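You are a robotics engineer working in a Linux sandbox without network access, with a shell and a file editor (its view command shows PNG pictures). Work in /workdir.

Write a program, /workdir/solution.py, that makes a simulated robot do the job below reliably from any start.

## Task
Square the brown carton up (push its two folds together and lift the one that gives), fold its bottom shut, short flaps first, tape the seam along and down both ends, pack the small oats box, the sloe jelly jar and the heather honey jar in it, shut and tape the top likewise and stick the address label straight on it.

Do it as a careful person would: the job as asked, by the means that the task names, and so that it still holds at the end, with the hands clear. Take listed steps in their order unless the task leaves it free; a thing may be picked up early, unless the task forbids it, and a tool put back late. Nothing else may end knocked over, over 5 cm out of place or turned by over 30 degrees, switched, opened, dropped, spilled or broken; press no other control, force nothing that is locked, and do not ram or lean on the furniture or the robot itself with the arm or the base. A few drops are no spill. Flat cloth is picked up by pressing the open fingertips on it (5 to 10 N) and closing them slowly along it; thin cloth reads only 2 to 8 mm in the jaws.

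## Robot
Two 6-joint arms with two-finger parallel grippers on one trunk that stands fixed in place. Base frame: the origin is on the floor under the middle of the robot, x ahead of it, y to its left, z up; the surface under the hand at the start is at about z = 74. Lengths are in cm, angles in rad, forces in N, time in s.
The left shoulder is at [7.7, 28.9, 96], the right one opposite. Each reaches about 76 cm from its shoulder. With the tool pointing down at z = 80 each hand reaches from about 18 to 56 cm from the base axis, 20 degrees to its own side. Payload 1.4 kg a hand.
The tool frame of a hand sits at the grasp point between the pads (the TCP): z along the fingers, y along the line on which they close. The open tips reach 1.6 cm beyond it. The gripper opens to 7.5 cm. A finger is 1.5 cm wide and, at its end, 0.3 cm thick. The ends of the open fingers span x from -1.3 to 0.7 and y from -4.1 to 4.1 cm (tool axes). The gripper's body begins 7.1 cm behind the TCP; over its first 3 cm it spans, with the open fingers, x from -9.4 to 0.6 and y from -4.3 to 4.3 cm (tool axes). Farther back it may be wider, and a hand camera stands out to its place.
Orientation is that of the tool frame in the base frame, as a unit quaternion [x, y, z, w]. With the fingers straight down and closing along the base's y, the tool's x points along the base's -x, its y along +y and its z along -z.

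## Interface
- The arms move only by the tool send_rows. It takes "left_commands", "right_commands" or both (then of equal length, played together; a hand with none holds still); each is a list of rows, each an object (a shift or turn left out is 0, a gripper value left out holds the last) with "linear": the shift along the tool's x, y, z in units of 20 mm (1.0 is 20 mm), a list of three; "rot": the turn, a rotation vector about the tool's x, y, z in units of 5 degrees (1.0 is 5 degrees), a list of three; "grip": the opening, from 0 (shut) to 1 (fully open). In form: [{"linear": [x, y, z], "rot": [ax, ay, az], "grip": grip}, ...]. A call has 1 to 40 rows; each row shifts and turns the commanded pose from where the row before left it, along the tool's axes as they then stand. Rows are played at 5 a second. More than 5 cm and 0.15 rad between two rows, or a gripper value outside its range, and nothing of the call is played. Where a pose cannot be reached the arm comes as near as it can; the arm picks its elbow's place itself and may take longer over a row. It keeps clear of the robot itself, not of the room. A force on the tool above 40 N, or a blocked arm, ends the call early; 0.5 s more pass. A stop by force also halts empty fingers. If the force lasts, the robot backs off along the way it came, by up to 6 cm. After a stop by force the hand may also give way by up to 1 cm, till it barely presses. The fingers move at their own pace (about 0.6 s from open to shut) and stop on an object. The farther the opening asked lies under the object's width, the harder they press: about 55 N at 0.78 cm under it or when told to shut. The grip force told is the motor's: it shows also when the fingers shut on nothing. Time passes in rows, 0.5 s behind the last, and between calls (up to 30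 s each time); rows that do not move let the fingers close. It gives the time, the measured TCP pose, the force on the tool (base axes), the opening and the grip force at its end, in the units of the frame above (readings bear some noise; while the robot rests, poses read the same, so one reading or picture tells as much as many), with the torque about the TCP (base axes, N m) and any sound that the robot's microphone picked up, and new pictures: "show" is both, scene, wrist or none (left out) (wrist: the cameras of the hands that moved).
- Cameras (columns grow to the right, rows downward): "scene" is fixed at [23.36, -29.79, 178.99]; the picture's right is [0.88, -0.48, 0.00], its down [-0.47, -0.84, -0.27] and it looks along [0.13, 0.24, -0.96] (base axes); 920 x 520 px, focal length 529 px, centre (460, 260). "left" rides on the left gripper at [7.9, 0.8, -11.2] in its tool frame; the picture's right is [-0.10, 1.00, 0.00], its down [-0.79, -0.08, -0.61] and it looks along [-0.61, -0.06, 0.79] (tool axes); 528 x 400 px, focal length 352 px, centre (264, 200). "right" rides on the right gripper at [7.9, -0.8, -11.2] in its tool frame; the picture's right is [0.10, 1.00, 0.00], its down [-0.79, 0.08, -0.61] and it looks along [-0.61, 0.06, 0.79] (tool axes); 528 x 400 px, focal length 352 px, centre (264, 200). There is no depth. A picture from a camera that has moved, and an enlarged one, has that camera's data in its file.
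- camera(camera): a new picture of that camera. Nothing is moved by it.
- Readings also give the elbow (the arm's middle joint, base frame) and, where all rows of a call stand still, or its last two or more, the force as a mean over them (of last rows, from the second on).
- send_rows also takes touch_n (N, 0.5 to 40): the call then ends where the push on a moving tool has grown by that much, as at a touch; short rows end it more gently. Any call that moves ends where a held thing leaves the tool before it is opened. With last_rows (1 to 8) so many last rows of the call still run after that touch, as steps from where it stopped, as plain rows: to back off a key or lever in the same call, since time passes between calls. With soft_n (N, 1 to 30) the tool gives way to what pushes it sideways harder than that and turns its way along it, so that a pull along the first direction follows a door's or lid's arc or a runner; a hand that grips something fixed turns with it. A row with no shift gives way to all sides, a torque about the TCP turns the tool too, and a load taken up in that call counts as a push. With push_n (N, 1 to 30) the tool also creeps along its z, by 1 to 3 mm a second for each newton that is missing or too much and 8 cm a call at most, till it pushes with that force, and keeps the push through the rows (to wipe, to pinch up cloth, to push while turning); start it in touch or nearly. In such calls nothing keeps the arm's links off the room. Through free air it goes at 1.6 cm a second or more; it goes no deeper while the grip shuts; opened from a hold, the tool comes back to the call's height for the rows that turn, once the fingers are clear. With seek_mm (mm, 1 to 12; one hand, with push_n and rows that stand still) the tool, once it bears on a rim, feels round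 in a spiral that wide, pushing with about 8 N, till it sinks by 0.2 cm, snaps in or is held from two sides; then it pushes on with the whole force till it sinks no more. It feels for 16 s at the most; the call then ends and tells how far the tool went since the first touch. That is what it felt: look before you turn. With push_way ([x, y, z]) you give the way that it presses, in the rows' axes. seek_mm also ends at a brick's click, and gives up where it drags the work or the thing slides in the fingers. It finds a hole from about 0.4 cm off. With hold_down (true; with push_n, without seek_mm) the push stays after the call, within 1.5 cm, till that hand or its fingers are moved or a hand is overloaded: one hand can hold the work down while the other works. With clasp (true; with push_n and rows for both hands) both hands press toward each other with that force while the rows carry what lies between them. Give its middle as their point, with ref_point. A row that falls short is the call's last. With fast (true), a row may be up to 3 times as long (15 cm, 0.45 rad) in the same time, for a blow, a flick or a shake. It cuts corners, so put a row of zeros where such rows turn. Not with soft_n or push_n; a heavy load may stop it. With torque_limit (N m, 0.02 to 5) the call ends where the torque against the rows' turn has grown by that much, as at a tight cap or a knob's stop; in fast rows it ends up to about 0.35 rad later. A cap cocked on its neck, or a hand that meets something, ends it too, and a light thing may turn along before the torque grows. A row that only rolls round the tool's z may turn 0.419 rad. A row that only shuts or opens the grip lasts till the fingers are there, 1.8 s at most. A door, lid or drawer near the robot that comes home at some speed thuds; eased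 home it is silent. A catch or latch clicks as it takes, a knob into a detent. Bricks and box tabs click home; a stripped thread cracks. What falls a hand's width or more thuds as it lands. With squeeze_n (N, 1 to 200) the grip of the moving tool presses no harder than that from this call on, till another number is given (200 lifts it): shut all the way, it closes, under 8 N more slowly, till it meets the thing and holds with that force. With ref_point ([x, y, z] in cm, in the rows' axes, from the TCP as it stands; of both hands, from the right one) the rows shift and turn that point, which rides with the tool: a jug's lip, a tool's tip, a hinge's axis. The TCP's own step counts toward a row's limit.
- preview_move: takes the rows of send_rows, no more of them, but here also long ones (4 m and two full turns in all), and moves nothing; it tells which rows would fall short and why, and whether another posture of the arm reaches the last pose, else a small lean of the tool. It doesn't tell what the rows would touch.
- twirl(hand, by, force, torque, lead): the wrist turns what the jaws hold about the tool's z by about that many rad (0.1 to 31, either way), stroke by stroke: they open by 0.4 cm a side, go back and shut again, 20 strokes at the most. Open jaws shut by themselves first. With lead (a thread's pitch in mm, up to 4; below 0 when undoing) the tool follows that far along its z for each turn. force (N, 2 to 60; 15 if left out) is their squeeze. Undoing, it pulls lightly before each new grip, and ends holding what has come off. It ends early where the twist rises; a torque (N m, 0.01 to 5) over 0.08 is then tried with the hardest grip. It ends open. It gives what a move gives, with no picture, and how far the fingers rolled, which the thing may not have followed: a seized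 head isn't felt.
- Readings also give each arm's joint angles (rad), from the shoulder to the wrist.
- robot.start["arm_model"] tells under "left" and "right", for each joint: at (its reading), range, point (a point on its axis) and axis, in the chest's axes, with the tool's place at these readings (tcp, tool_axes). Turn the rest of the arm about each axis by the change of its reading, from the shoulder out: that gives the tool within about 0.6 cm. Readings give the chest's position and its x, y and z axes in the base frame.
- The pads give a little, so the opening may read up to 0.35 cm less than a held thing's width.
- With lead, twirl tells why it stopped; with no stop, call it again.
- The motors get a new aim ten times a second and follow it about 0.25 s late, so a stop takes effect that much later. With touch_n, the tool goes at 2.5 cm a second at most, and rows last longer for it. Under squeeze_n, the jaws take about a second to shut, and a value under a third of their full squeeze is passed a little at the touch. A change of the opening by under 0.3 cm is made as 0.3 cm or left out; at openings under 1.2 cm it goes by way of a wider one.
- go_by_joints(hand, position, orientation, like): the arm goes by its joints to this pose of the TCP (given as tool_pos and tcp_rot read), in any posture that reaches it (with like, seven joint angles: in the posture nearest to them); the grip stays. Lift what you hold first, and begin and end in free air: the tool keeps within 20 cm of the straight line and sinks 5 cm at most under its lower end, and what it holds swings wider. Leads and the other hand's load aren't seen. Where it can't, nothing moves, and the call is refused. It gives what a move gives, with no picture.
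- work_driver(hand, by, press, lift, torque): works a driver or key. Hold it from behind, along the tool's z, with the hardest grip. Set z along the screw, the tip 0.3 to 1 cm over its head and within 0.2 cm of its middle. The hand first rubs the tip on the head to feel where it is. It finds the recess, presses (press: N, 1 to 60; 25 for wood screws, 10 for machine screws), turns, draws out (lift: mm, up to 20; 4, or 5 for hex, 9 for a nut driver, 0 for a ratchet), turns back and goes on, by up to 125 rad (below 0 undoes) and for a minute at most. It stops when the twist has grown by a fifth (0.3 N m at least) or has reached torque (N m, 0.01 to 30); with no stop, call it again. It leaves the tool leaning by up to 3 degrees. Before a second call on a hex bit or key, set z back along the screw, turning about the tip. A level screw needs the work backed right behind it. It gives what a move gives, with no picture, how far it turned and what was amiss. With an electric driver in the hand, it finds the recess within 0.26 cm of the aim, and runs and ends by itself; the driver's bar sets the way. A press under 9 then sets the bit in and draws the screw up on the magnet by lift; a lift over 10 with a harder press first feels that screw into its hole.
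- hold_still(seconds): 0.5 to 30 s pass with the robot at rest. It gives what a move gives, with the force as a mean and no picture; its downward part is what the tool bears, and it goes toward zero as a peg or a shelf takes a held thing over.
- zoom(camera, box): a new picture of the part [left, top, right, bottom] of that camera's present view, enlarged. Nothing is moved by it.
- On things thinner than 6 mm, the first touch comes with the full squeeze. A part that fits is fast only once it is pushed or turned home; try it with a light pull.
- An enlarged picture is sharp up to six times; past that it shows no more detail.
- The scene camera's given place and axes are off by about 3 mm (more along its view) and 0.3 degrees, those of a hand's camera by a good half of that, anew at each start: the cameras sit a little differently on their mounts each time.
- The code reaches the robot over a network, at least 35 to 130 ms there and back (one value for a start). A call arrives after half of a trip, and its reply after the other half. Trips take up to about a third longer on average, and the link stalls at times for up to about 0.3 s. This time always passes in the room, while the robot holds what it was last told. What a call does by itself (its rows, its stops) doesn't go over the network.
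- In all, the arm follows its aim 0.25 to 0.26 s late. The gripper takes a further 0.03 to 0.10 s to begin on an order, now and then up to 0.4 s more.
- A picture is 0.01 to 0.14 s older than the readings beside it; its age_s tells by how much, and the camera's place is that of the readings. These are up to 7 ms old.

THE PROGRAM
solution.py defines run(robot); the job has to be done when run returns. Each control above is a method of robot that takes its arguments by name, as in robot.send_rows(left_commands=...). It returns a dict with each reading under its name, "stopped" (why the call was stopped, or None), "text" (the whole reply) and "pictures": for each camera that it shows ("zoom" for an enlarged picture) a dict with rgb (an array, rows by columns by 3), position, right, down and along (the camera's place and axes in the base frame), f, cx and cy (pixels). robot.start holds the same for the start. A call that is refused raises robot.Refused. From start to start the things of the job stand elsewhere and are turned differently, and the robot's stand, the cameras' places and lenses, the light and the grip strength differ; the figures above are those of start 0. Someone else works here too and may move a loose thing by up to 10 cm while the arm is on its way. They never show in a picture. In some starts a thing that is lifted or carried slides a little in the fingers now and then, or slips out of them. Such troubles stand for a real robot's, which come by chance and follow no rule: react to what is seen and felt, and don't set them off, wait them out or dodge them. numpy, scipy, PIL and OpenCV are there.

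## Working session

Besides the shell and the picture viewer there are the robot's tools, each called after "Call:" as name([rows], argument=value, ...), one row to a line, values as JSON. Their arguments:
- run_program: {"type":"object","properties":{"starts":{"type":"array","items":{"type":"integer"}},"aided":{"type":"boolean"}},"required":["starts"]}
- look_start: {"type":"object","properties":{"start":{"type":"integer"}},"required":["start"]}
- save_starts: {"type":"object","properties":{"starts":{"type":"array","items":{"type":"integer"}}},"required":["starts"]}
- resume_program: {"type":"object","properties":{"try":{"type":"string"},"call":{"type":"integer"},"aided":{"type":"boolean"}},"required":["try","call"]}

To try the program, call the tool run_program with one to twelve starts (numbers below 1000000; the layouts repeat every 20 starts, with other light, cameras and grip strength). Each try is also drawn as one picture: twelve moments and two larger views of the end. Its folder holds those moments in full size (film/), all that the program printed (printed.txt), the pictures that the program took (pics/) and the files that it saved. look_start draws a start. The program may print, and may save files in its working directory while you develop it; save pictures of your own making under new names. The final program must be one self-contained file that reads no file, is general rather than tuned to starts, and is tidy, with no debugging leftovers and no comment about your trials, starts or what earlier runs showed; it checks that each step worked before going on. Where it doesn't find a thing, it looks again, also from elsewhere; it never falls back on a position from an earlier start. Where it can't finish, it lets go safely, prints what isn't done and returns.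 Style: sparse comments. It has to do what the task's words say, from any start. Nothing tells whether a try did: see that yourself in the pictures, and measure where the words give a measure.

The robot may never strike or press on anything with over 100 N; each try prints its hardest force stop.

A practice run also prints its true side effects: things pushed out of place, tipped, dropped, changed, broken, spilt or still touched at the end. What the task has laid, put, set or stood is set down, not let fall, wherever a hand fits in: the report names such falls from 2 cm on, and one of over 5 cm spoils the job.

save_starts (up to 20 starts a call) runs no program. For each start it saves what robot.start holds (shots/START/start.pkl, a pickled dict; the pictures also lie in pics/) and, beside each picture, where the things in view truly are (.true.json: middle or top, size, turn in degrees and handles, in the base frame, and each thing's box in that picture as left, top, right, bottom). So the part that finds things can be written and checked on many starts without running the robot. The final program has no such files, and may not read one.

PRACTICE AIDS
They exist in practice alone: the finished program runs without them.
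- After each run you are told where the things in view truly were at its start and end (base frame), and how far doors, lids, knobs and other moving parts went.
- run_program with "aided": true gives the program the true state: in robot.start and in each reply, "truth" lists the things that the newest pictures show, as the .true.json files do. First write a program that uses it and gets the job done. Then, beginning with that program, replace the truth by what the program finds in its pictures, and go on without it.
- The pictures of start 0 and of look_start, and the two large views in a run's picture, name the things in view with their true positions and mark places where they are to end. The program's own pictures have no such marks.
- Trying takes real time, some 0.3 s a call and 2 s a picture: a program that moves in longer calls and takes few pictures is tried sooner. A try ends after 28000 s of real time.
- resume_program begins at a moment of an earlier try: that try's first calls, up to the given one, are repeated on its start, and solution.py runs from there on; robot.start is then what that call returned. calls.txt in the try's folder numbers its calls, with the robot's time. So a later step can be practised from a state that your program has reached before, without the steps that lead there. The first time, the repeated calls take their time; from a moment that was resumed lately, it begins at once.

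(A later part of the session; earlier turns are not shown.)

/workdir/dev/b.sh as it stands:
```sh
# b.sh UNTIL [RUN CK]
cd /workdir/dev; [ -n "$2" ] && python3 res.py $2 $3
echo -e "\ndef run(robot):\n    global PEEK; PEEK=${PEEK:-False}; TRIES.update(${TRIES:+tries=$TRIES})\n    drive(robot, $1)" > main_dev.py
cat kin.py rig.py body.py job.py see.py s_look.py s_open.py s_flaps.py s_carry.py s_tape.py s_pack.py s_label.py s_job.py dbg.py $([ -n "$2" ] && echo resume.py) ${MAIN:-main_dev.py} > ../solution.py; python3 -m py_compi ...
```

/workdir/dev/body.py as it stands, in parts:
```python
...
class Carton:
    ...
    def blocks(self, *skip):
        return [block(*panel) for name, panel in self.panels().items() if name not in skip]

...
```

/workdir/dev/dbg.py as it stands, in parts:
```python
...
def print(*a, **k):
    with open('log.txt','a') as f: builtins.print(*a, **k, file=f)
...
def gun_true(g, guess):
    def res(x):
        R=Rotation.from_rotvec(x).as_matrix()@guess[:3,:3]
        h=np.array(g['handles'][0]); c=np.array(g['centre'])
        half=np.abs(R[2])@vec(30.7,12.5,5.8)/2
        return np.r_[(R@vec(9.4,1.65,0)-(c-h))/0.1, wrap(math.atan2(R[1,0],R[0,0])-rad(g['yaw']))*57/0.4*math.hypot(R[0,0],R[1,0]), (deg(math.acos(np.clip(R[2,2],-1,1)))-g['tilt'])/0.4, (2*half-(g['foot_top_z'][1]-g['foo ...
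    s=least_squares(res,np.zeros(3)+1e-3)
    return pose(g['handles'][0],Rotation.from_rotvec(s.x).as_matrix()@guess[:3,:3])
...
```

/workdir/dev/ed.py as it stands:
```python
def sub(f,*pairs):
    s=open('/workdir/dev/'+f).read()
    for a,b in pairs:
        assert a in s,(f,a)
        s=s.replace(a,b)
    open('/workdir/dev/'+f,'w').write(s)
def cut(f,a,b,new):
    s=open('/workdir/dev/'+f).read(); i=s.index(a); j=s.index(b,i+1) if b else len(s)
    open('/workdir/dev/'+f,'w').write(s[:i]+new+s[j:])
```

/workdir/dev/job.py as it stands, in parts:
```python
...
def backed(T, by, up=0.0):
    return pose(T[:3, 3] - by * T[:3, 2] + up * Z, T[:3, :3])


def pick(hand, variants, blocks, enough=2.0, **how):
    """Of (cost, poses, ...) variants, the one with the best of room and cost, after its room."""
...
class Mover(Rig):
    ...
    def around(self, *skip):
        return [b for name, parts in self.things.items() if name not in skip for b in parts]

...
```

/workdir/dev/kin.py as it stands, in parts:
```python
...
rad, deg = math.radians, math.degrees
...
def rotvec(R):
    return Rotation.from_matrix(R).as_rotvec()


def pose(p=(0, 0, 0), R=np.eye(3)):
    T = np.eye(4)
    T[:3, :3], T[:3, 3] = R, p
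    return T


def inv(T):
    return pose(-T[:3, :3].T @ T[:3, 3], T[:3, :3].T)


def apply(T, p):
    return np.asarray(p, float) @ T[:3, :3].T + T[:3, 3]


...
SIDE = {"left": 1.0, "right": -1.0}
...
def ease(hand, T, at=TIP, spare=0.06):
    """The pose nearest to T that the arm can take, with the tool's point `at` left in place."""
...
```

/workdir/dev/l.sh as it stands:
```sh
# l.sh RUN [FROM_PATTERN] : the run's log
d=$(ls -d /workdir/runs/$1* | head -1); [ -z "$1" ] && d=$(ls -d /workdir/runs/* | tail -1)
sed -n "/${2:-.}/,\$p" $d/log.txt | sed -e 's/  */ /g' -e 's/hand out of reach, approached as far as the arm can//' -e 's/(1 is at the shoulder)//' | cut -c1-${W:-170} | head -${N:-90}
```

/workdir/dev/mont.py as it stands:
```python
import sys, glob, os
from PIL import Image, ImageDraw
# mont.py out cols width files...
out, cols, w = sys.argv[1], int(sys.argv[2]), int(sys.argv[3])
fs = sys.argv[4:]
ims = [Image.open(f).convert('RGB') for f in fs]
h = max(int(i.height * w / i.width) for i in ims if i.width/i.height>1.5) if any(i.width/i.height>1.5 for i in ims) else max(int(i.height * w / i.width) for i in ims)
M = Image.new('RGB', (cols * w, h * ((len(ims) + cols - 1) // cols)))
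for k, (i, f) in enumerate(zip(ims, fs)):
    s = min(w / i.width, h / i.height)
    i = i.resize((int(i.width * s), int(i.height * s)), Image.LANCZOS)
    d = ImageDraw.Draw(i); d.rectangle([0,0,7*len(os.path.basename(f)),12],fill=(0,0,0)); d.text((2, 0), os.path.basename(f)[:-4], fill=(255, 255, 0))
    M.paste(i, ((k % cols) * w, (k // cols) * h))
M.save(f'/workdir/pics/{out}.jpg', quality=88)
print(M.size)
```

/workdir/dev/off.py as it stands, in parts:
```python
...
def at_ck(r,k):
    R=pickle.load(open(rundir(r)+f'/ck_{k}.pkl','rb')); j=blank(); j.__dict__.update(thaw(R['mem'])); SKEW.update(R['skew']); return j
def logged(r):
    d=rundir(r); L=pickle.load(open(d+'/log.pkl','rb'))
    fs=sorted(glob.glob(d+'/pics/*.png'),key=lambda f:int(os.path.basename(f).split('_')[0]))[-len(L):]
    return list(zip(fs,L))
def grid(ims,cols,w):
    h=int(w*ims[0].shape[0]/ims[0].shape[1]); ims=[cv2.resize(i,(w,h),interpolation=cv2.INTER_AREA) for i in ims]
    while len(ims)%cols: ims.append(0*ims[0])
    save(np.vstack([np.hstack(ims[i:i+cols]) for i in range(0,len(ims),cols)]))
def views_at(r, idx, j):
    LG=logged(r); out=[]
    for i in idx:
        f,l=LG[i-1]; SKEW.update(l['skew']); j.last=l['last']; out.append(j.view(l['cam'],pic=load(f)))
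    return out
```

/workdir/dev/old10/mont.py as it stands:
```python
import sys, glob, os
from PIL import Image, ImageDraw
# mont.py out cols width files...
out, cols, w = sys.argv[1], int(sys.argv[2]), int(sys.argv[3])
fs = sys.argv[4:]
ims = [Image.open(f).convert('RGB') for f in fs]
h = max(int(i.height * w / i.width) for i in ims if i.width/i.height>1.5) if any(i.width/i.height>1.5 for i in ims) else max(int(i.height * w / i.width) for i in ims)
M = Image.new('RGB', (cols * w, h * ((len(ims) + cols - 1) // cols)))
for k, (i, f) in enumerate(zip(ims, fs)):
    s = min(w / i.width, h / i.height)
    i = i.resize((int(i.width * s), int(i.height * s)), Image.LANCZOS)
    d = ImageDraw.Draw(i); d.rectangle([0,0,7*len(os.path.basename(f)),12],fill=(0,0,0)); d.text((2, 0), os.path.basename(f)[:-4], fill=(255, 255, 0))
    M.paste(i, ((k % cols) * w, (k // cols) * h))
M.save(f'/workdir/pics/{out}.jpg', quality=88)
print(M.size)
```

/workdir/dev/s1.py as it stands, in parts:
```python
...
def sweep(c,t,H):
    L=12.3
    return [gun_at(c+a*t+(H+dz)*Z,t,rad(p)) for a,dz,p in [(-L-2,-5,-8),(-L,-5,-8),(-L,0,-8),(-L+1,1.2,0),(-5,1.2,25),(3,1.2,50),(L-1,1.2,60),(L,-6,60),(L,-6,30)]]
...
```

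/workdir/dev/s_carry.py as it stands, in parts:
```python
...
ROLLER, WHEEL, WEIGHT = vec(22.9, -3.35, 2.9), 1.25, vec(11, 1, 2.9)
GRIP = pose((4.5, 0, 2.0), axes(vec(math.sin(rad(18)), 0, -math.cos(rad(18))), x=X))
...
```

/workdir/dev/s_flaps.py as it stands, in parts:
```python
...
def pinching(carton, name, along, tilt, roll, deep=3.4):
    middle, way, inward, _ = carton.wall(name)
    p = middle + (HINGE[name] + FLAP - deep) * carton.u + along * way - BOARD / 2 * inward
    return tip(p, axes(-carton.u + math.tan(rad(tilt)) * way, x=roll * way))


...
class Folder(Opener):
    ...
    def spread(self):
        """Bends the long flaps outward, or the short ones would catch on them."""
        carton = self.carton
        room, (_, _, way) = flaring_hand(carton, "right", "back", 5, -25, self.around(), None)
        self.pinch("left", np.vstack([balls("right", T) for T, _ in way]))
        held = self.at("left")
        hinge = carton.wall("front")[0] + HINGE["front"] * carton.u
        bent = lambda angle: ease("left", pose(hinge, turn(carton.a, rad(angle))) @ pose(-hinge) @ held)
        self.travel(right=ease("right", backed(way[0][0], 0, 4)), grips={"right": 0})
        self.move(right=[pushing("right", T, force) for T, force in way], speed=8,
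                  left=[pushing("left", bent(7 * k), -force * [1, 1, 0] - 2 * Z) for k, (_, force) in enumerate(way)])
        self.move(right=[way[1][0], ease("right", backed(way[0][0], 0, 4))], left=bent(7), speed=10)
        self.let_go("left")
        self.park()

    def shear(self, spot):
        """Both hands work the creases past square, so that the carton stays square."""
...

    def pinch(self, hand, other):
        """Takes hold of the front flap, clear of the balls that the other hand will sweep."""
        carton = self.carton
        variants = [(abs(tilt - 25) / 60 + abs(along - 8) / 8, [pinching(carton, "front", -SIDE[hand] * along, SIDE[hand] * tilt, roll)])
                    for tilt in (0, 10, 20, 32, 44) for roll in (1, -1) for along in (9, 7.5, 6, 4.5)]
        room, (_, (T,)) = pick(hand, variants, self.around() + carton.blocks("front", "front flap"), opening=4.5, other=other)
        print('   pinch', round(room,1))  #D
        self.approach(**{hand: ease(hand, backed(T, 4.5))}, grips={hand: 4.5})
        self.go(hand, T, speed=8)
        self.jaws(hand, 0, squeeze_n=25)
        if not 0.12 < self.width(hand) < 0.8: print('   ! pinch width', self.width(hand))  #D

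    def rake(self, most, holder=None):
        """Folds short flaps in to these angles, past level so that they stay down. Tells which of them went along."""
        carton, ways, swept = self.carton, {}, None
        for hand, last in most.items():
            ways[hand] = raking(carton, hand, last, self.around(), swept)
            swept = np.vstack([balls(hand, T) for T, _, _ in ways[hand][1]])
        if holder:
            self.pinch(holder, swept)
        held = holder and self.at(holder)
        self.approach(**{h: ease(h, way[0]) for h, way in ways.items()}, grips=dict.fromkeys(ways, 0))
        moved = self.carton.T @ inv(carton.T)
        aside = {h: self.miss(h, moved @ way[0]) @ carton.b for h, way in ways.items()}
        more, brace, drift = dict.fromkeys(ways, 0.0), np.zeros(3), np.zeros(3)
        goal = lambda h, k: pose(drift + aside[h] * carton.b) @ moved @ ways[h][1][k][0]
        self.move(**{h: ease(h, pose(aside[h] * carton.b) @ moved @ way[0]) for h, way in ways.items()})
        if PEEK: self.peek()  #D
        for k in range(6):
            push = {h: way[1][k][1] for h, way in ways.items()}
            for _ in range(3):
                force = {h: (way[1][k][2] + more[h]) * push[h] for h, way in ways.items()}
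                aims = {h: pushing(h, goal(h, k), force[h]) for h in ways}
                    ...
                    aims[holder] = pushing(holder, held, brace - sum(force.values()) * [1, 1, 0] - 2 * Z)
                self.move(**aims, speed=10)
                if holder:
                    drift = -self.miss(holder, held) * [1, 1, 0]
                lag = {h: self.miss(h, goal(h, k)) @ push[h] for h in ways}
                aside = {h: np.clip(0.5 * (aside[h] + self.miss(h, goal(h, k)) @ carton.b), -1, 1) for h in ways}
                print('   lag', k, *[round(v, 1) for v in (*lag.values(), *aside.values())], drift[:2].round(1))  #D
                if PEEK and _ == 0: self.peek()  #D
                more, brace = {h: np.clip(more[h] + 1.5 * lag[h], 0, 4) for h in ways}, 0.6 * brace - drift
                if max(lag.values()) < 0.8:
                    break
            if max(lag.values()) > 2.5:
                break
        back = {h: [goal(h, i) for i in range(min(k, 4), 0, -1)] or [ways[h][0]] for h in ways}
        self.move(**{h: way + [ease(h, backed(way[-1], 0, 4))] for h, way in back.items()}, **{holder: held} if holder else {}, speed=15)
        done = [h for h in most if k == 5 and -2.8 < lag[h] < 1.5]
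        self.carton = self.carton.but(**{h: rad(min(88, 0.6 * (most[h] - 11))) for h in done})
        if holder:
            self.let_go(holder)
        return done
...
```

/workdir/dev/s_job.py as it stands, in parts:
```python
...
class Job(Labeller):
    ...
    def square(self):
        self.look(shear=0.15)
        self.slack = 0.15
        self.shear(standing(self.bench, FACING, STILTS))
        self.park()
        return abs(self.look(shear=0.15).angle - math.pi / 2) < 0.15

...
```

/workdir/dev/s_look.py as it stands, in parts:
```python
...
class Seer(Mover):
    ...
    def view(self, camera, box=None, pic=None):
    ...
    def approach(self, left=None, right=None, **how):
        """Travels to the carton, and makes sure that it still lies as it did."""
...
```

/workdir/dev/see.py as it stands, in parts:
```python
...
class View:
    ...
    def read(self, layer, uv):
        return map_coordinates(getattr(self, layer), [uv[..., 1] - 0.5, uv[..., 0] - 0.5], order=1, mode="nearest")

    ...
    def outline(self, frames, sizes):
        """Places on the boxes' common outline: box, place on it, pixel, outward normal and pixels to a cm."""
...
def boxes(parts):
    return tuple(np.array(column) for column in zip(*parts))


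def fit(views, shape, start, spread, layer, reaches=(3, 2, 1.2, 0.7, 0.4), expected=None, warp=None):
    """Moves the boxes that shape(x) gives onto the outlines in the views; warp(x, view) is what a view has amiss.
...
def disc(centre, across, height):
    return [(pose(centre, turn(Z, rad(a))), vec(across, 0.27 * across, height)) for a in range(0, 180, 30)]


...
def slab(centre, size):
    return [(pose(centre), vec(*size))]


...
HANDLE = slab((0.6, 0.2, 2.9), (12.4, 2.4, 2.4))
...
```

```bash
cd /workdir/runs/111_start41/pics && python3 /workdir/dev/mont.py z 3 480 179_zoom.png 180_left.png 181_right.png 185_zoom.png 186_left.png 187_right.png
```

```text
(1440, 542)
```

View /workdir/pics/z.jpg

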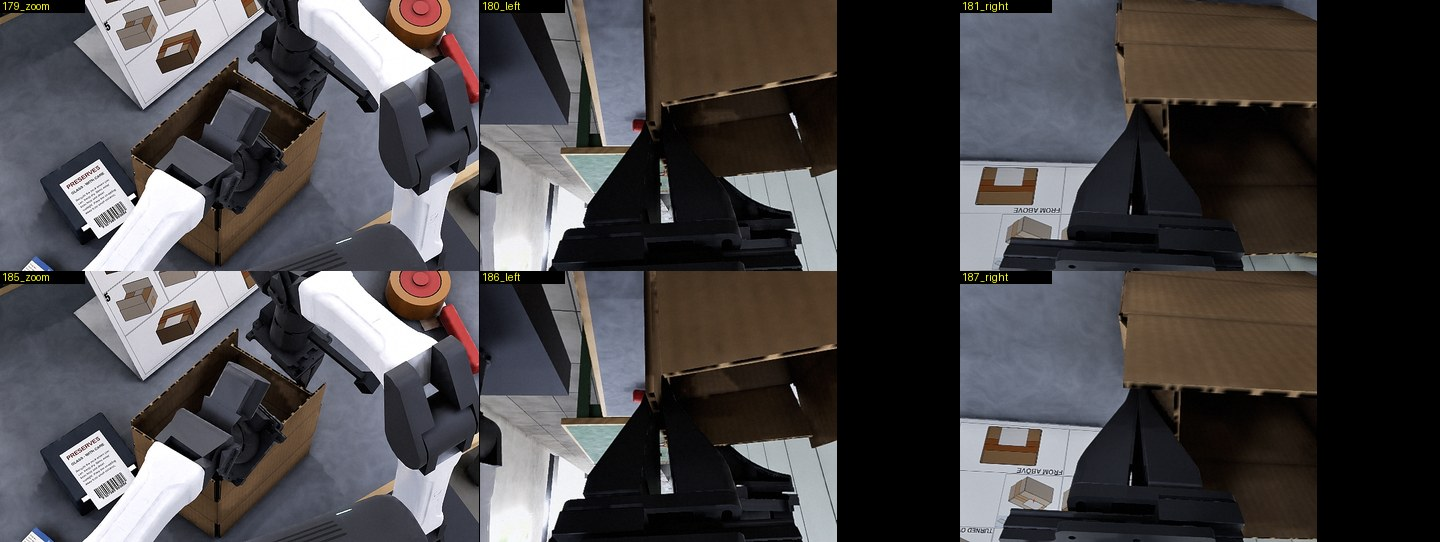

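```bash
cd /workdir/dev && cat > t1.py <<'E'
exec(open('off.py').read())
for r,idx in ((111,(9,12,15,18,24)),('110_start40',(68,77)),('110_start55',(79,94)),('110_start41',(80,))):
  L=logged(r)
  for i in idx:
    l=L[i-1][1]; s=l['last']; print(r,i,s['time'],*[(h[0],s[h+'_width'],s[h+'_grip_force'],np.round(s[h+'_contact_force']),l[h][:3,3].round(1),l[h][:3,2].round(2)) for h in SIDE])
E
python3 t1.py; sed -n '136,156p' ../runs/111_start41/calls.txt | cut -c1-150
```

```text
111 9 196.8 ('l', 0.28, 24.3, array([-0.,  1.,  0.]), array([ 28.1, -15.6,  97.5]), array([ 0.13, -0.52, -0.84])) ('r', 0.0, 17.3, array([0., 0., 1.]), array([ 34.9, -34.8,  98. ]), array([-0.01,  0.11, -0.99]))
111 12 197.9 ('l', 0.28, 23.6, array([-0.,  0.,  1.]), array([ 28.1, -15.6,  97.5]), array([ 0.13, -0.52, -0.84])) ('r', 0.0, 17.0, array([-4.,  1., -2.]), array([ 35.5, -34.9,  97.6]), array([-0.03,  0.11, -0.99]))
111 15 199.7 ('l', 0.32, 24.1, array([0., 3., 4.]), array([ 28.1, -15.5,  97.5]), array([ 0.13, -0.52, -0.84])) ('r', 0.0, 16.9, array([ 2., -8.,  0.]), array([ 35. , -29.4,  97.2]), array([-0.02,  0.07, -1.  ]))
111 18 202.4 ('l', 0.32, 24.5, array([-4., 10., -1.]), array([ 28.1, -15.5,  97.5]), array([ 0.13, -0.52, -0.84])) ('r', 0.0, 17.1, array([  5., -11.,   9.]), array([ 35.2, -29.2,  96.1]), array([ 0.04,  0.04, -1.  ]))
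111 24 207.9 ('l', 0.32, 24.4, array([-2.,  6.,  0.]), array([ 27.8, -15. ,  97.4]), array([ 0.12, -0.51, -0.85])) ('r', 0.0, 16.2, array([ 4., -7., 16.]), array([ 35.8, -29.8,  92.9]), array([ 0.11, -0.03, -0.99]))
110_start40 68 165.1 ('l', 0.28, 28.8, array([ 2., -0.,  2.]), array([28.8, -8.3, 97.5]), array([ 0.14, -0.52, -0.84])) ('r', 0.0, 36.1, array([1., 0., 2.]), array([ 36.6, -27.8,  98.1]), array([-0.01,  0.1 , -1.  ]))
110_start40 77 192.3 ('l', 0.0, 37.2, array([-2.,  2., -1.]), array([28.6,  0.4, 97.4]), array([ 0.06, -0.23, -0.97])) ('r', 0.28, 27.6, array([ 0., -0.,  0.]), array([ 32.4, -22.6,  97.6]), array([-0.08,  0.34, -0.94]))
110_start55 79 198.6 ('l', 0.29, 27.0, array([-0.,  0., -0.]), array([28.7, -6.7, 97.4]), array([ 0.09, -0.34, -0.94])) ('r', 0.0, 14.8, array([-4., -1., -2.]), array([ 36.3, -28.1,  97.7]), array([-0.04,  0.11, -0.99]))
110_start55 94 268.0 ('l', 0.29, 27.8, array([0., 1., 2.]), array([28.8, -2.5, 97.3]), array([ 0.14, -0.5 , -0.86])) ('r', 0.0, 7.3, array([-5., -2., -1.]), array([ 35.3, -23.2,  97.6]), array([ 0.  , -0.03, -1.  ]))
110_start41 80 197.2 ('l', 0.32, 24.1, array([-0.,  2.,  0.]), array([ 28. , -15.6,  97.7]), array([ 0.13, -0.53, -0.84])) ('r', 0.0, 17.4, array([-2., -0.,  1.]), array([ 34.8, -34.8,  98.1]), array([-0.01,  0.11, -0.99]))
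136 187.3 s zoom
137 187.4 s camera
138 187.4 s camera
139 189.7 s send_rows
140 189.7 s zoom
141 189.8 s camera
142 189.9 s camera
143 191.2 s send_rows
144 194.5 s send_rows
145 196.8 s send_rows
146 196.8 s zoom
147 196.9 s camera
148 197.0 s camera
149 197.9 s send_rows
150 197.9 s zoom
151 198.0 s camera
152 198.1 s camera
153 199.7 s send_rows
154 199.7 s zoom
155 199.8 s camera
156 199.9 s camera
```

```bash
cd /workdir/dev && grep -h 'lag' ../runs/110_start40/log.txt | cut -c8-14 | tr '\n' ';'; echo; grep -h 'in hand gun\|roller' ../runs/09[67]*/log.txt ../runs/10[0-3]*/log.txt | head -24 | tr -s ' ' | tr '\n' ';'; cat > p1.py <<'E'
from ed import *
cut('s_flaps.py','    def pinch(self','        self.approach(**{hand: ease(hand, backed(T, 4.5))}','''    def pinch(self, hand, name, other):
        """Takes hold of the front flap or of the hand's short one, clear of the balls that the other hand will sweep."""
        carton = self.carton
        way, places = (SIDE[hand], (-8, -9, -6.5, -5)) if name == "front" else (1, (-4.2,))
        variants = [(abs(tilt - 25) / 60 + abs(along - places[0]) / 8, [pinching(carton, name, way * along, way * tilt, roll)])
                    for tilt in (0, 10, 20, 32, 44) for roll in ((1, -1) if name == "front" else (-1,)) for along in places]
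        room, (_, (T,)) = pick(hand, variants, self.around() + carton.blocks(name, name + " flap"), opening=4.5, other=other)
        print('   pinch', name, round(room,1))  #D
''')
sub('s_flaps.py',('self.pinch("left", np.vstack','self.pinch("left", "front", np.vstack'),
("self.pinch(holder, swept)","self.pinch(holder, holder if carton.flaps[holder] < rad(12) else \"front\", swept)"),
("""Tells which of them went along.\"\"\"""","""Tells which of them went along.
        The holder takes the first push in line, at the flap across; after that the folded flap keeps the carton square.\"\"\""""),
("""
    They push beside the front flap, or the carton would shear.\"\"\"""","\"\"\""),
("if max(lag.values()) > 2.5:","if max(lag.values()) > (1.7 if k < 3 else 2.5):"),
)
E
python3 p1.py; PEEK=True TRIES=1 ./b.sh 6 110_start41 5
```

```text
0 0.0 -;1 -0.1 ;2 -0.2 ;3 -0.2 ;4 -0.6 ;5 -0.8 ;0 0.9 -;0 0.4 -;1 -0.1 ;2 -0.2 ;3 -0.0 ;4 0.1 0;5 -1.8 ;
 in hand gun [-0.06 0.01 0.04] [0. 0.3 0.1] 0.45; roller [15.1 0.6 0.9]; roller [11.9 -0.2 5.9]; roller [ 3.5 -0.4 7. ]; roller [-7.6 0.2 7.2]; roller [-8.6 0.2 19.7]; in hand gun [0.16 0.01 0.06] [ 0. -0.8 0.1] 0.42; in hand gun [0.01 0.01 0.06] [0. 0.2 0.1] 0.45; roller [14.9 0.5 0.8]; roller [11.9 -0.2 6. ]; roller [ 3.5 -0.2 7. ]; roller [-7.6 0.2 7.2]; roller [-8.6 -0. 19.7]; in hand gun [0.1 0.02 0.06] [ 0. -0.5 0.1] 0.38;110_start41 call 135
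built
```

Call:
resume_program(try="110_start41", call=135, aided=true)

```text
start 41: the program ran to its end; ended at 252 s after 94 calls; force stops 0; side effects: none; picture: runs/112_start41/film.png
truly, at the start (base frame, cm): brown carton middle [40.1, -21.4, 74.2], turned -64.0 degrees; small oats box middle [34.3, -2.8, 75.8], turned 89.0 degrees; brown carton inside top [36.1, -23.3, 81.8], turned -64.0 degrees; sloe jelly jar middle [27.0, 19.0, 77.1], turned 145.0 degrees; heather honey jar middle [26.5, 9.5, 77.1], turned -51.0 degrees; address label middle [44.1, 1.3, 81.5], turned -84.0 degrees; label feeder middle [46.7, 1.6, 77.7], turned -84.0 degrees; brown carton left bottom flap middle [30.9, -21.9, 74.8], turned to 0.0 degrees (shut 90.0, open 0.0); brown carton front bottom flap middle [32.1, -25.3, 74.2], turned to 0.0 degrees (shut 90.0, open 0.0); brown carton left wall middle [38.5, -18.2, 74.8], turned to 2.0 degrees (shut 90.0, open 0.0); brown carton left top flap middle [46.2, -14.6, 74.8], turned to 0.0 degrees (shut 90.0, open 0.0); brown carton front top flap middle [48.1, -17.6, 74.2], turned to 0.0 degrees (shut 90.0, open 0.0); brown carton back bottom flap middle [38.6, -38.8, 75.1], turned to 0.0 degrees (shut 90.0, open 0.0); brown carton back wall middle [46.6, -34.9, 75.1], turned to 178.0 degrees (shut 90.0, open 0.0); brown carton back top flap middle [54.6, -31.1, 75.1], turned to 0.0 degrees (shut 90.0, open 0.0); carton leaflet middle [71.9, -32.1, 87.3], turned -77.0 degrees
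truly, at the end (base frame, cm): brown carton middle [28.3, -20.3, 86.6], turned -79.0 degrees; small oats box middle [37.1, 15.0, 75.8], turned -160.0 degrees; brown carton inside top [35.8, -18.9, 91.1], turned -79.0 degrees; sloe jelly jar middle [27.0, 19.0, 77.1], turned 145.0 degrees; heather honey jar middle [26.5, 9.5, 77.1], turned -51.0 degrees; address label middle [44.1, 1.4, 81.5], turned -84.0 degrees; brown carton front bottom flap middle [28.2, -20.3, 95.5], turned to -0.9 degrees (shut 90.0, open 0.0); brown carton right bottom flap middle [37.3, -26.3, 91.2], turned to 91.2 degrees (shut 90.0, open 0.0); brown carton right wall middle [37.9, -30.0, 86.6], turned to 88.8 degrees (shut 90.0, open 0.0); brown carton right top flap middle [37.9, -30.0, 78.2], turned to -0.0 degrees (shut 90.0, open 0.0); brown carton back bottom flap middle [43.5, -17.8, 95.5], turned to -0.4 degrees (shut 90.0, open 0.0); brown carton front top flap middle [28.3, -20.3, 77.8], turned to 1.0 degrees (shut 90.0, open 0.0); brown carton left bottom flap middle [34.4, -11.8, 91.1], turned to 93.0 degrees (shut 90.0, open 0.0); brown carton back wall middle [43.4, -17.8, 86.6], turned to 91.2 degrees (shut 90.0, open 0.0); brown carton left wall middle [33.8, -8.0, 86.6], turned to 88.8 degrees (shut 90.0, open 0.0); brown carton back top flap middle [43.4, -17.8, 77.8], turned to 0.8 degrees (shut 90.0, open 0.0)
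truly, parts that move: brown carton left bottom flap turns from 90 (shut) to 0 (open) degrees: 0 at the start, -1.7 to 168.7 on the way, 93 at the end; brown carton front bottom flap turns from 90 (shut) to 0 (open) degrees: 0 at the start, -1 to 0.8 on the way, -0.9 at the end; brown carton left wall turns from 90 (shut) to 0 (open) degrees: 2 at the start, 2 to 92.4 on the way, 88.8 at the end; brown carton left top flap turns from 90 (shut) to 0 (open) degrees: 0 at the start, -0.1 to 0 on the way, -0.1 at the end; brown carton front top flap turns from 90 (shut) to 0 (open) degrees: 0 at the start, 0 to 1.6 on the way, 1 at the end; brown carton back bottom flap turns from 90 (shut) to 0 (open) degrees: 0 at the start, -0.4 to 0.4 on the way, -0.4 at the end; brown carton back wall turns from 90 (shut) to 0 (open) degrees: 178 at the start, 87.6 to 178 on the way, 91.2 at the end; brown carton back top flap turns from 90 (shut) to 0 (open) degrees: 0 at the start, 0 to 1.3 on the way, 0.8 at the end
reached 6
```

```bash
cd /workdir/dev && N=60 ./l.sh 112 | grep 'peek\|stop\|pinch\|rake\|lag\|tight'
```

```text
 rake right 0.6 0.0
 pinch left 1.8
 peek#12 o[ 36.6 -19. 86.6] yaw-73 u[0. 0.] th84 1 0 -1 -1 l[-10.9 -3.9 9.1] r[14.3 -2.8 9.4]
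 lag 0 0.8 0.3 [-0.2 -0.1]
 peek#15 o[ 36.9 -18.6 86.9] yaw-71 u[-0. 0.03] th83 1 -0 3 25 l[-10.5 -4.2 9.2] r[ 9.1 -2.3 8.5]
 lag 0 0.5 -0.3 [-0.2 -0. ]
 lag 1 0.3 -0.6 [-0.2 0.1]
 peek#18 o[ 35.7 -18.7 86.6] yaw-78 u[ 0. -0.] th89 1 -0 1 55 l[-10.2 -4.1 9.2] r[ 7.6 -2.4 7.3]
 lag 2 -0.3 -0.9 [-0.3 0.2]
 peek#21 o[ 35.7 -18.7 86.6] yaw-78 u[-0. -0.] th89 1 -0 1 84 l[-10.3 -4.1 9.1] r[ 6.7 -2.4 5.4]
 lag 3 -0.5 -1.0 [-0.1 0.4]
 peek#24 o[ 35.7 -18.7 86.6] yaw-78 u[-0. -0.] th89 1 -0 0 109 l[-10.5 -3.9 9.2] r[ 6.8 -2.5 3.6]
 lag 4 -1.0 -1.0 [-0.2 0.6]
 peek#27 o[ 35.7 -18.7 86.6] yaw-78 u[-0. -0.] th89 1 -0 -0 139 l[-10.8 -3.9 9.1] r[ 8. -2.8 1.6]
 lag 5 -1.1 -0.7 [-0.1 0.6]
 peek#30 o[ 35.7 -19.1 86.6] yaw-79 u[-0. -0.] th89 1 -0 -2 172 l[-11. -3.9 9.1] r[10.2 -2.8 0.6]
 rake left 0.4 0.0
 pinch front 2.0
 peek#42 o[ 36. -19.3 86.6] yaw-80 u[ 0. -0.] th87 -1 -0 -1 91 l[-14.7 -3.5 9.6] r[ 7.4 -7.2 9.4]
 lag 0 -2.6 -0.6 [ 0. -0.]
 peek#45 o[ 36.3 -19.5 86.6] yaw-81 u[ 0. -0.] th88 -1 -0 51 91 l[-4.6 -2.4 10.1] r[ 7.4 -7.2 9.4]
 lag 1 -1.0 -1.0 [-0. -0.1]
 peek#48 o[ 36. -19.4 86.7] yaw-80 u[-0. -0.] th88 -1 -0 58 91 l[-4.7 -3.7 8. ] r[ 7.4 -7.1 9.4]
 lag 2 -1.5 -1.0 [-0.1 -0. ]
 peek#51 o[ 36. -19.4 86.6] yaw-80 u[-0. 0.] th88 -1 -0 84 91 l[-4.3 -4.2 5.1] r[ 7.4 -7.1 9.4]
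 lag 3 -2.2 -0.9 [-0.1 -0.1]
 peek#54 o[ 35.9 -19.4 86.6] yaw-80 u[-0. -0.] th88 -1 -0 115 91 l[-5.4 -4.5 2. ] r[ 7.5 -7.1 9.4]
 lag 4 -3.6 -0.5 [-0.1 -0.3]
 peek#57 o[ 35.7 -19.1 86.6] yaw-79 u[ 0. -0.] th88 -1 -0 163 91 l[-9.1 -4.9 -0.9] r[ 7.9 -7.1 9.3]
 lag 5 -1.2 -0.2 [ 0. -0.4]
 peek#60 o[ 35.7 -18.6 86.7] yaw-79 u[-0. -0.01] th92 -1 -0 169 91 l[-9.4 -4.7 -0.8] r[ 8.6 -7.1 9.3]
```

```bash
cd /workdir/dev && cat > p1.py <<'E'
from ed import *
sub('s_flaps.py',("dict.fromkeys(ways, 0.0), np.zeros(3)","dict.fromkeys(ways, -0.6), np.zeros(3)"),("np.clip(more[h] + 1.5 * lag[h], 0, 4)","np.clip(more[h] + (1.5 if lag[h] > 0 else 0.5) * lag[h], -2, 4)"))
E
python3 p1.py; cat > t1.py <<'E'
exec(open('off.py').read())
L=logged('110_start40')
for i in range(81,92): print(i,os.path.basename(L[i-1][0]),L[i-1][1]['last']['time'],L[i-1][1]['last']['right_width'],L[i-1][1]['last']['right_grip_force'],[ (t['yaw'],t['tilt'],t['handles']) for t in L[i-1][1]['truth'] if 'gun' in t['name']])
os.system('python3 mont.py z 3 480 '+' '.join(L[i-1][0] for i in (82,83,84,85,86,88)))
E
python3 t1.py
```

```text
(1440, 542)
81 220_zoom.png 252.0 7.5 0.0 [(-5.0, 0, [[37.8, -59.8, 76.9]])]
82 221_right.png 252.0 7.5 0.0 [(-5.0, 0, [[37.8, -59.8, 76.9]])]
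83 231_right.png 267.0 2.18 54.7 [(91.0, 91, [[43.6, -38.3, 107.5]])]
84 232_zoom.png 267.0 2.18 54.7 [(91.0, 91, [[43.6, -38.3, 107.5]])]
85 233_left.png 267.0 2.18 54.7 [(91.0, 91, [[43.6, -38.3, 107.5]])]
86 244_right.png 297.2 2.18 54.8 [(19.0, 7, [[39.1, -62.2, 85.4]])]
87 251_zoom.png 304.4 5.18 0.1 [(17.0, 0, [[39.6, -62.1, 76.9]])]
88 252_right.png 304.4 5.18 0.1 [(17.0, 0, [[39.6, -62.1, 76.9]])]
89 255_zoom.png 312.9 5.18 0.1 []
90 256_left.png 312.9 5.18 0.1 []
91 257_right.png 312.9 5.18 0.1 []
```

View /workdir/pics/z.jpg

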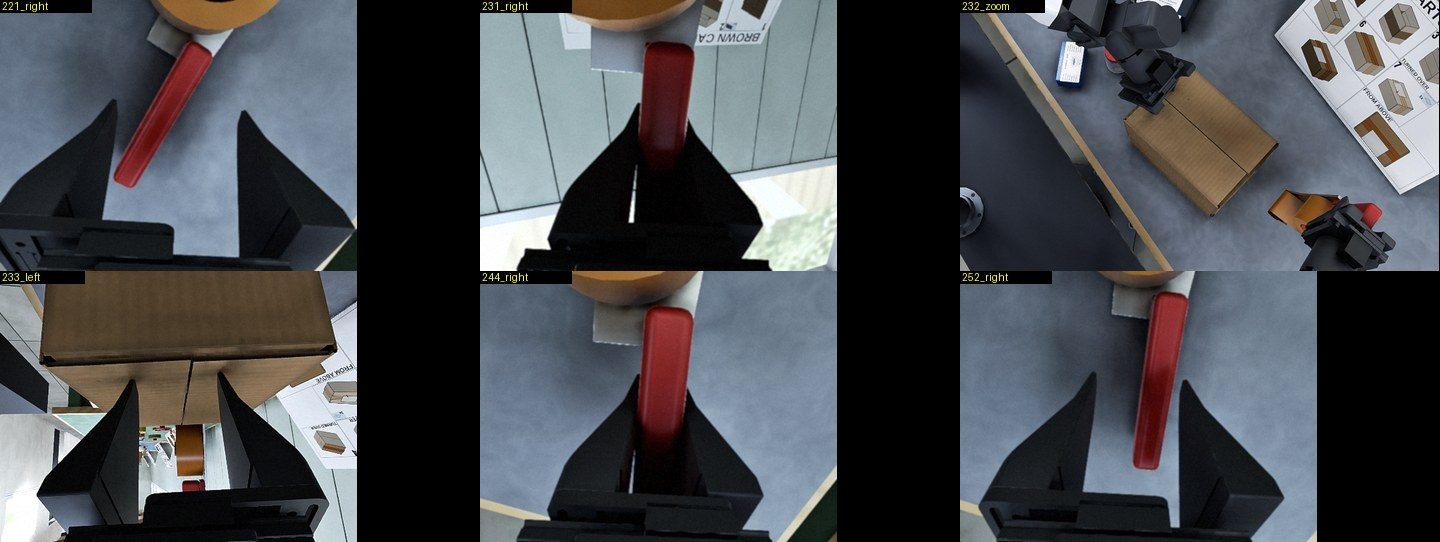

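```bash
cd /workdir/dev && cat > t1.py <<'E'
exec(open('off.py').read())
for r in ('110_start40',96,97,100,101,103,108,109):
  try: L=logged(r)
  except Exception as e: continue
  for f,l in L:
    g=[t for t in l['truth'] if 'gun' in t['name']]
    if l['cam']=='right' and g and 1<l['last']['right_width']<3:
      G=gun_true(g[0],l['right']@inv(GRIP)); D=inv(l['right']@inv(GRIP))@G
      print(r,os.path.basename(f),'roller off (u,v,w)',(apply(D,ROLLER-2.9*Z)-ROLLER).round(1),np.degrees(rotvec(D[:3,:3])).round(1),'tilt',g[0]['tilt'])
E
python3 t1.py;  PEEK=True TRIES=1 ./b.sh 7 110_start40 6
```

```text
110_start40 231_right.png roller off (u,v,w) [1.5 1.1 0.3] [2.9 0.9 1.9] tilt 91
110_start40 244_right.png roller off (u,v,w) [ 1.   0.3 -2.1] [-0.8  6.5  0.8] tilt 7
110_start40 308_right.png roller off (u,v,w) [ 0.6  1.1 -0.3] [2.7 0.8 2.3] tilt 91
110_start40 320_right.png roller off (u,v,w) [ 0.4  0.4 -0.2] [-0.4  0.1  1. ] tilt 2
110_start40 381_right.png roller off (u,v,w) [ 0.2  1.  -0.2] [-0.5  1.   2.3] tilt 92
110_start40 393_right.png roller off (u,v,w) [-0.4  0.5  0.1] [-0.   0.   1.2] tilt 2
97 308_right.png roller off (u,v,w) [-0.1  0.3 -0.2] [-2.8  2.1  0.8] tilt 95
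97 320_right.png roller off (u,v,w) [0.2 0.4 0. ] [0.2 0.2 1.2] tilt 3
97 385_right.png roller off (u,v,w) [-0.   0.4 -0.3] [-1.7  2.3  0.8] tilt 95
97 397_right.png roller off (u,v,w) [ 0.2  0.5 -0.2] [0.  0.7 1.4] tilt 3
108 631_right.png roller off (u,v,w) [ 0.   0.2 -0.7] [1.5 1.9 0.4] tilt 94
108 643_right.png roller off (u,v,w) [ 0.3  0.6 -0.3] [0.2 0.3 1.5] tilt 3
108 716_right.png roller off (u,v,w) [ 0.2  0.3 -0.1] [-1.2  1.6  0.7] tilt 94
108 727_right.png roller off (u,v,w) [ 0.4  0.3 -0. ] [0.2 0.3 0.9] tilt 3
110_start40 call 167
built
```

```bash
cd /workdir/dev && cat >> off.py <<'E'
def overlay(view, parts, layer=None):
    im=view.pic['rgb'].copy() if layer is None else np.repeat((255*getattr(view,layer)).astype(np.uint8)[...,None],3,2)
    im=np.ascontiguousarray(im); _,_,uv,_,_=view.outline(*boxes(parts))
    for p in uv: cv2.circle(im,(int(p[0]),int(p[1])),2,(0,255,0),-1)
    return cv2.resize(im,(528,400)) if im.shape[1]==528 else cv2.resize(im[:,116:804],(528,400))
E
cat > t1.py <<'E'
exec(open('off.py').read())
ims=[]
for r,k,names in (('110_start40',6,('231',)),(108,17,('631',))):
  L=logged(r); j=at_ck(r,k)
  for n in names:
    i=[os.path.basename(f).split('_')[0] for f,_ in L].index(n)+1
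    l=L[i-1][1]; g=[t for t in l['truth'] if 'gun' in t['name']][0]
    G=gun_true(g,l['right']@inv(GRIP))
    for v in views_at(r,[i,i+1,i+2],j):
        ims.append(overlay(v,[(G@f,s) for f,s in HANDLE+disc((12.8,2.6,2.9),10.7,4.8)]))
grid(ims,3,500)
E
python3 t1.py
```

```text
(no output)
```

View /workdir/pics/z.jpg

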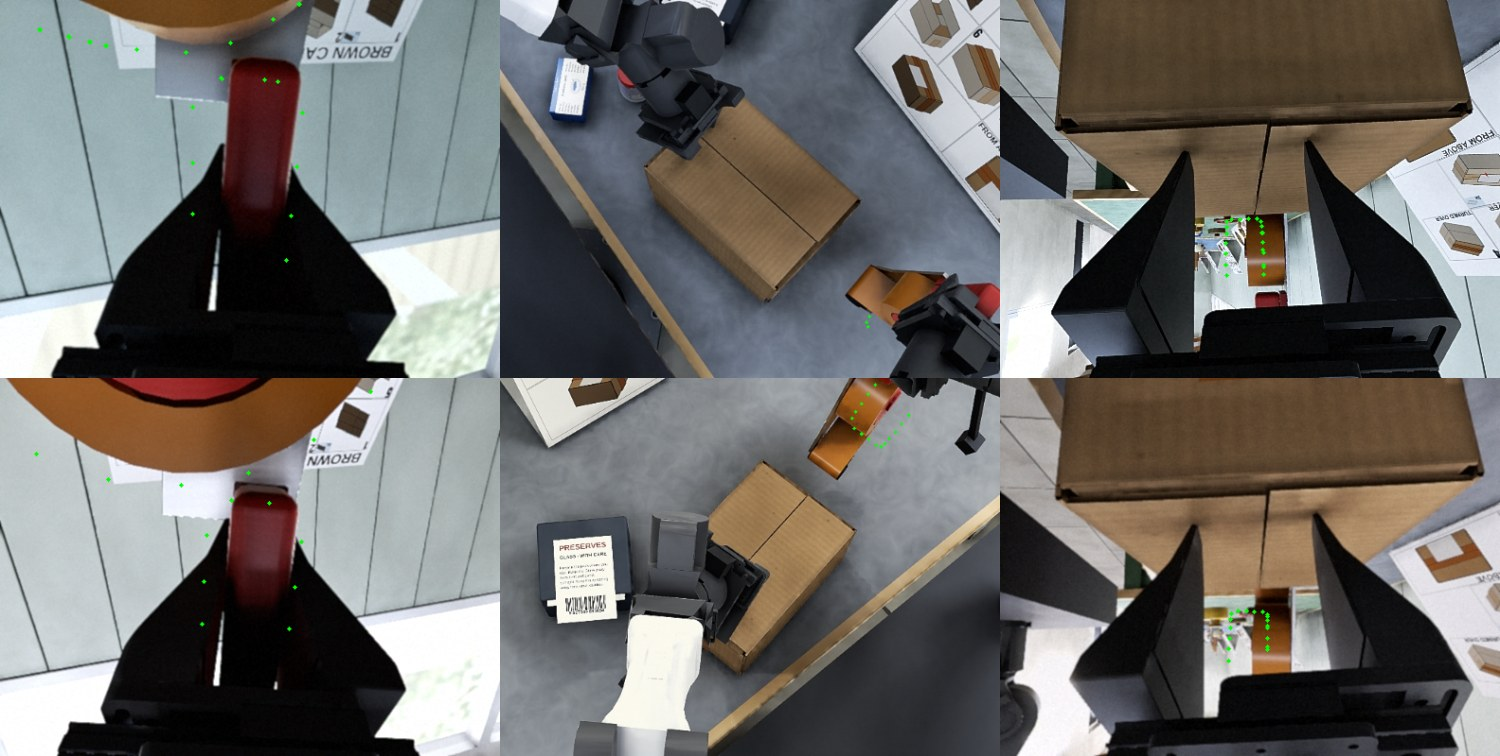

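```bash
cd /workdir/dev && cat > t1.py <<'E'
exec(open('off.py').read())
ims=[]
ROLL=disc((12.8,2.6,2.9),10.7,4.8); WH=slab((22.9,-3.35,2.9),(2.4,2.4,4.8))
for r,k,names in (('110_start40',6,('231','308','381')),(108,17,('631','716')),(97,7,('308','385'))):
  L=logged(r); j=at_ck(r,k)
  for n in names:
    i=[os.path.basename(f).split('_')[0] for f,_ in L].index(n)+1
    l=L[i-1][1]; g=[t for t in l['truth'] if 'gun' in t['name']][0]
    G=gun_true(g,l['right']@inv(GRIP))@pose(-2.9*Z); tool=l['right']
    V=views_at(r,[i,i+1,i+2],j)
    if n in ('231','631'):
      for v in V: ims.append(overlay(v,[(G@f,s) for f,s in HANDLE+ROLL+WH],'brown' if v.hand=='right' else None))
    slid = lambda x: pose(x[:3], Rotation.from_rotvec(x[3:]).as_matrix()) @ inv(GRIP)
    out=f'{r} {n} none {(apply(tool@inv(GRIP),ROLLER)-apply(G,ROLLER))@G[:3,:3]}'
    for vs,parts in ((V[:1],HANDLE+ROLL),(V[:2],HANDLE+ROLL+WH),(V,HANDLE+ROLL+WH)):
      x,d,sh=fit(vs,lambda x:[(tool@slid(x)@f,s) for f,s in parts],np.zeros(6),(1.5,0.3,0.7,0.03,0.12,0.03),'brown',(2.5,2,1.2,0.7,0.4))
      out+=f' | {((apply(tool@slid(x),ROLLER)-apply(G,ROLLER))@G[:3,:3]).round(1)} {sh:.2f}'
    print(out)
grid(ims,3,500)
E
python3 t1.py
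```

```text
110_start40 231 none [-1.52 -1.05 -0.24] | [ 0.4 -1.2  0. ] 0.79 | [ 0.4 -1.2  0.3] 0.43 | [ 0.3 -1.3  0.3] 0.43
110_start40 308 none [-0.68 -1.04  0.38] | [ 0.3 -1.1  0.5] 0.70 | [ 0.4 -1.1  1.4] 0.76 | [ 0.3 -1.1  0.1] 0.49
110_start40 381 none [-0.22 -1.01  0.17] | [ 0.3 -1.   0.9] 0.69 | [ 0.3 -0.6  0.3] 0.72 | [ 0.3 -0.5  0.3] 0.46
108 631 none [-0.05 -0.16  0.67] | [ 0.2 -0.2  1. ] 0.58 | [ 0.1 -0.1  0.6] 0.51 | [0.2 0.1 0.6] 0.40
108 716 none [-0.21 -0.31  0.12] | [ 0.2 -0.4  0.6] 0.57 | [ 0.2 -0.2  0.3] 0.52 | [ 0.2 -0.2  0.3] 0.37
97 308 none [ 0.08 -0.33  0.14] | [ 0.2 -0.4  0.6] 0.57 | [ 0.2 -0.2  0.4] 0.51 | [ 0.2 -0.   0.3] 0.45
97 385 none [-0.01 -0.39  0.31] | [ 0.2 -0.4  0.8] 0.56 | [ 0.2 -0.4  0.4] 0.47 | [ 0.2 -0.4  0.4] 0.35
```

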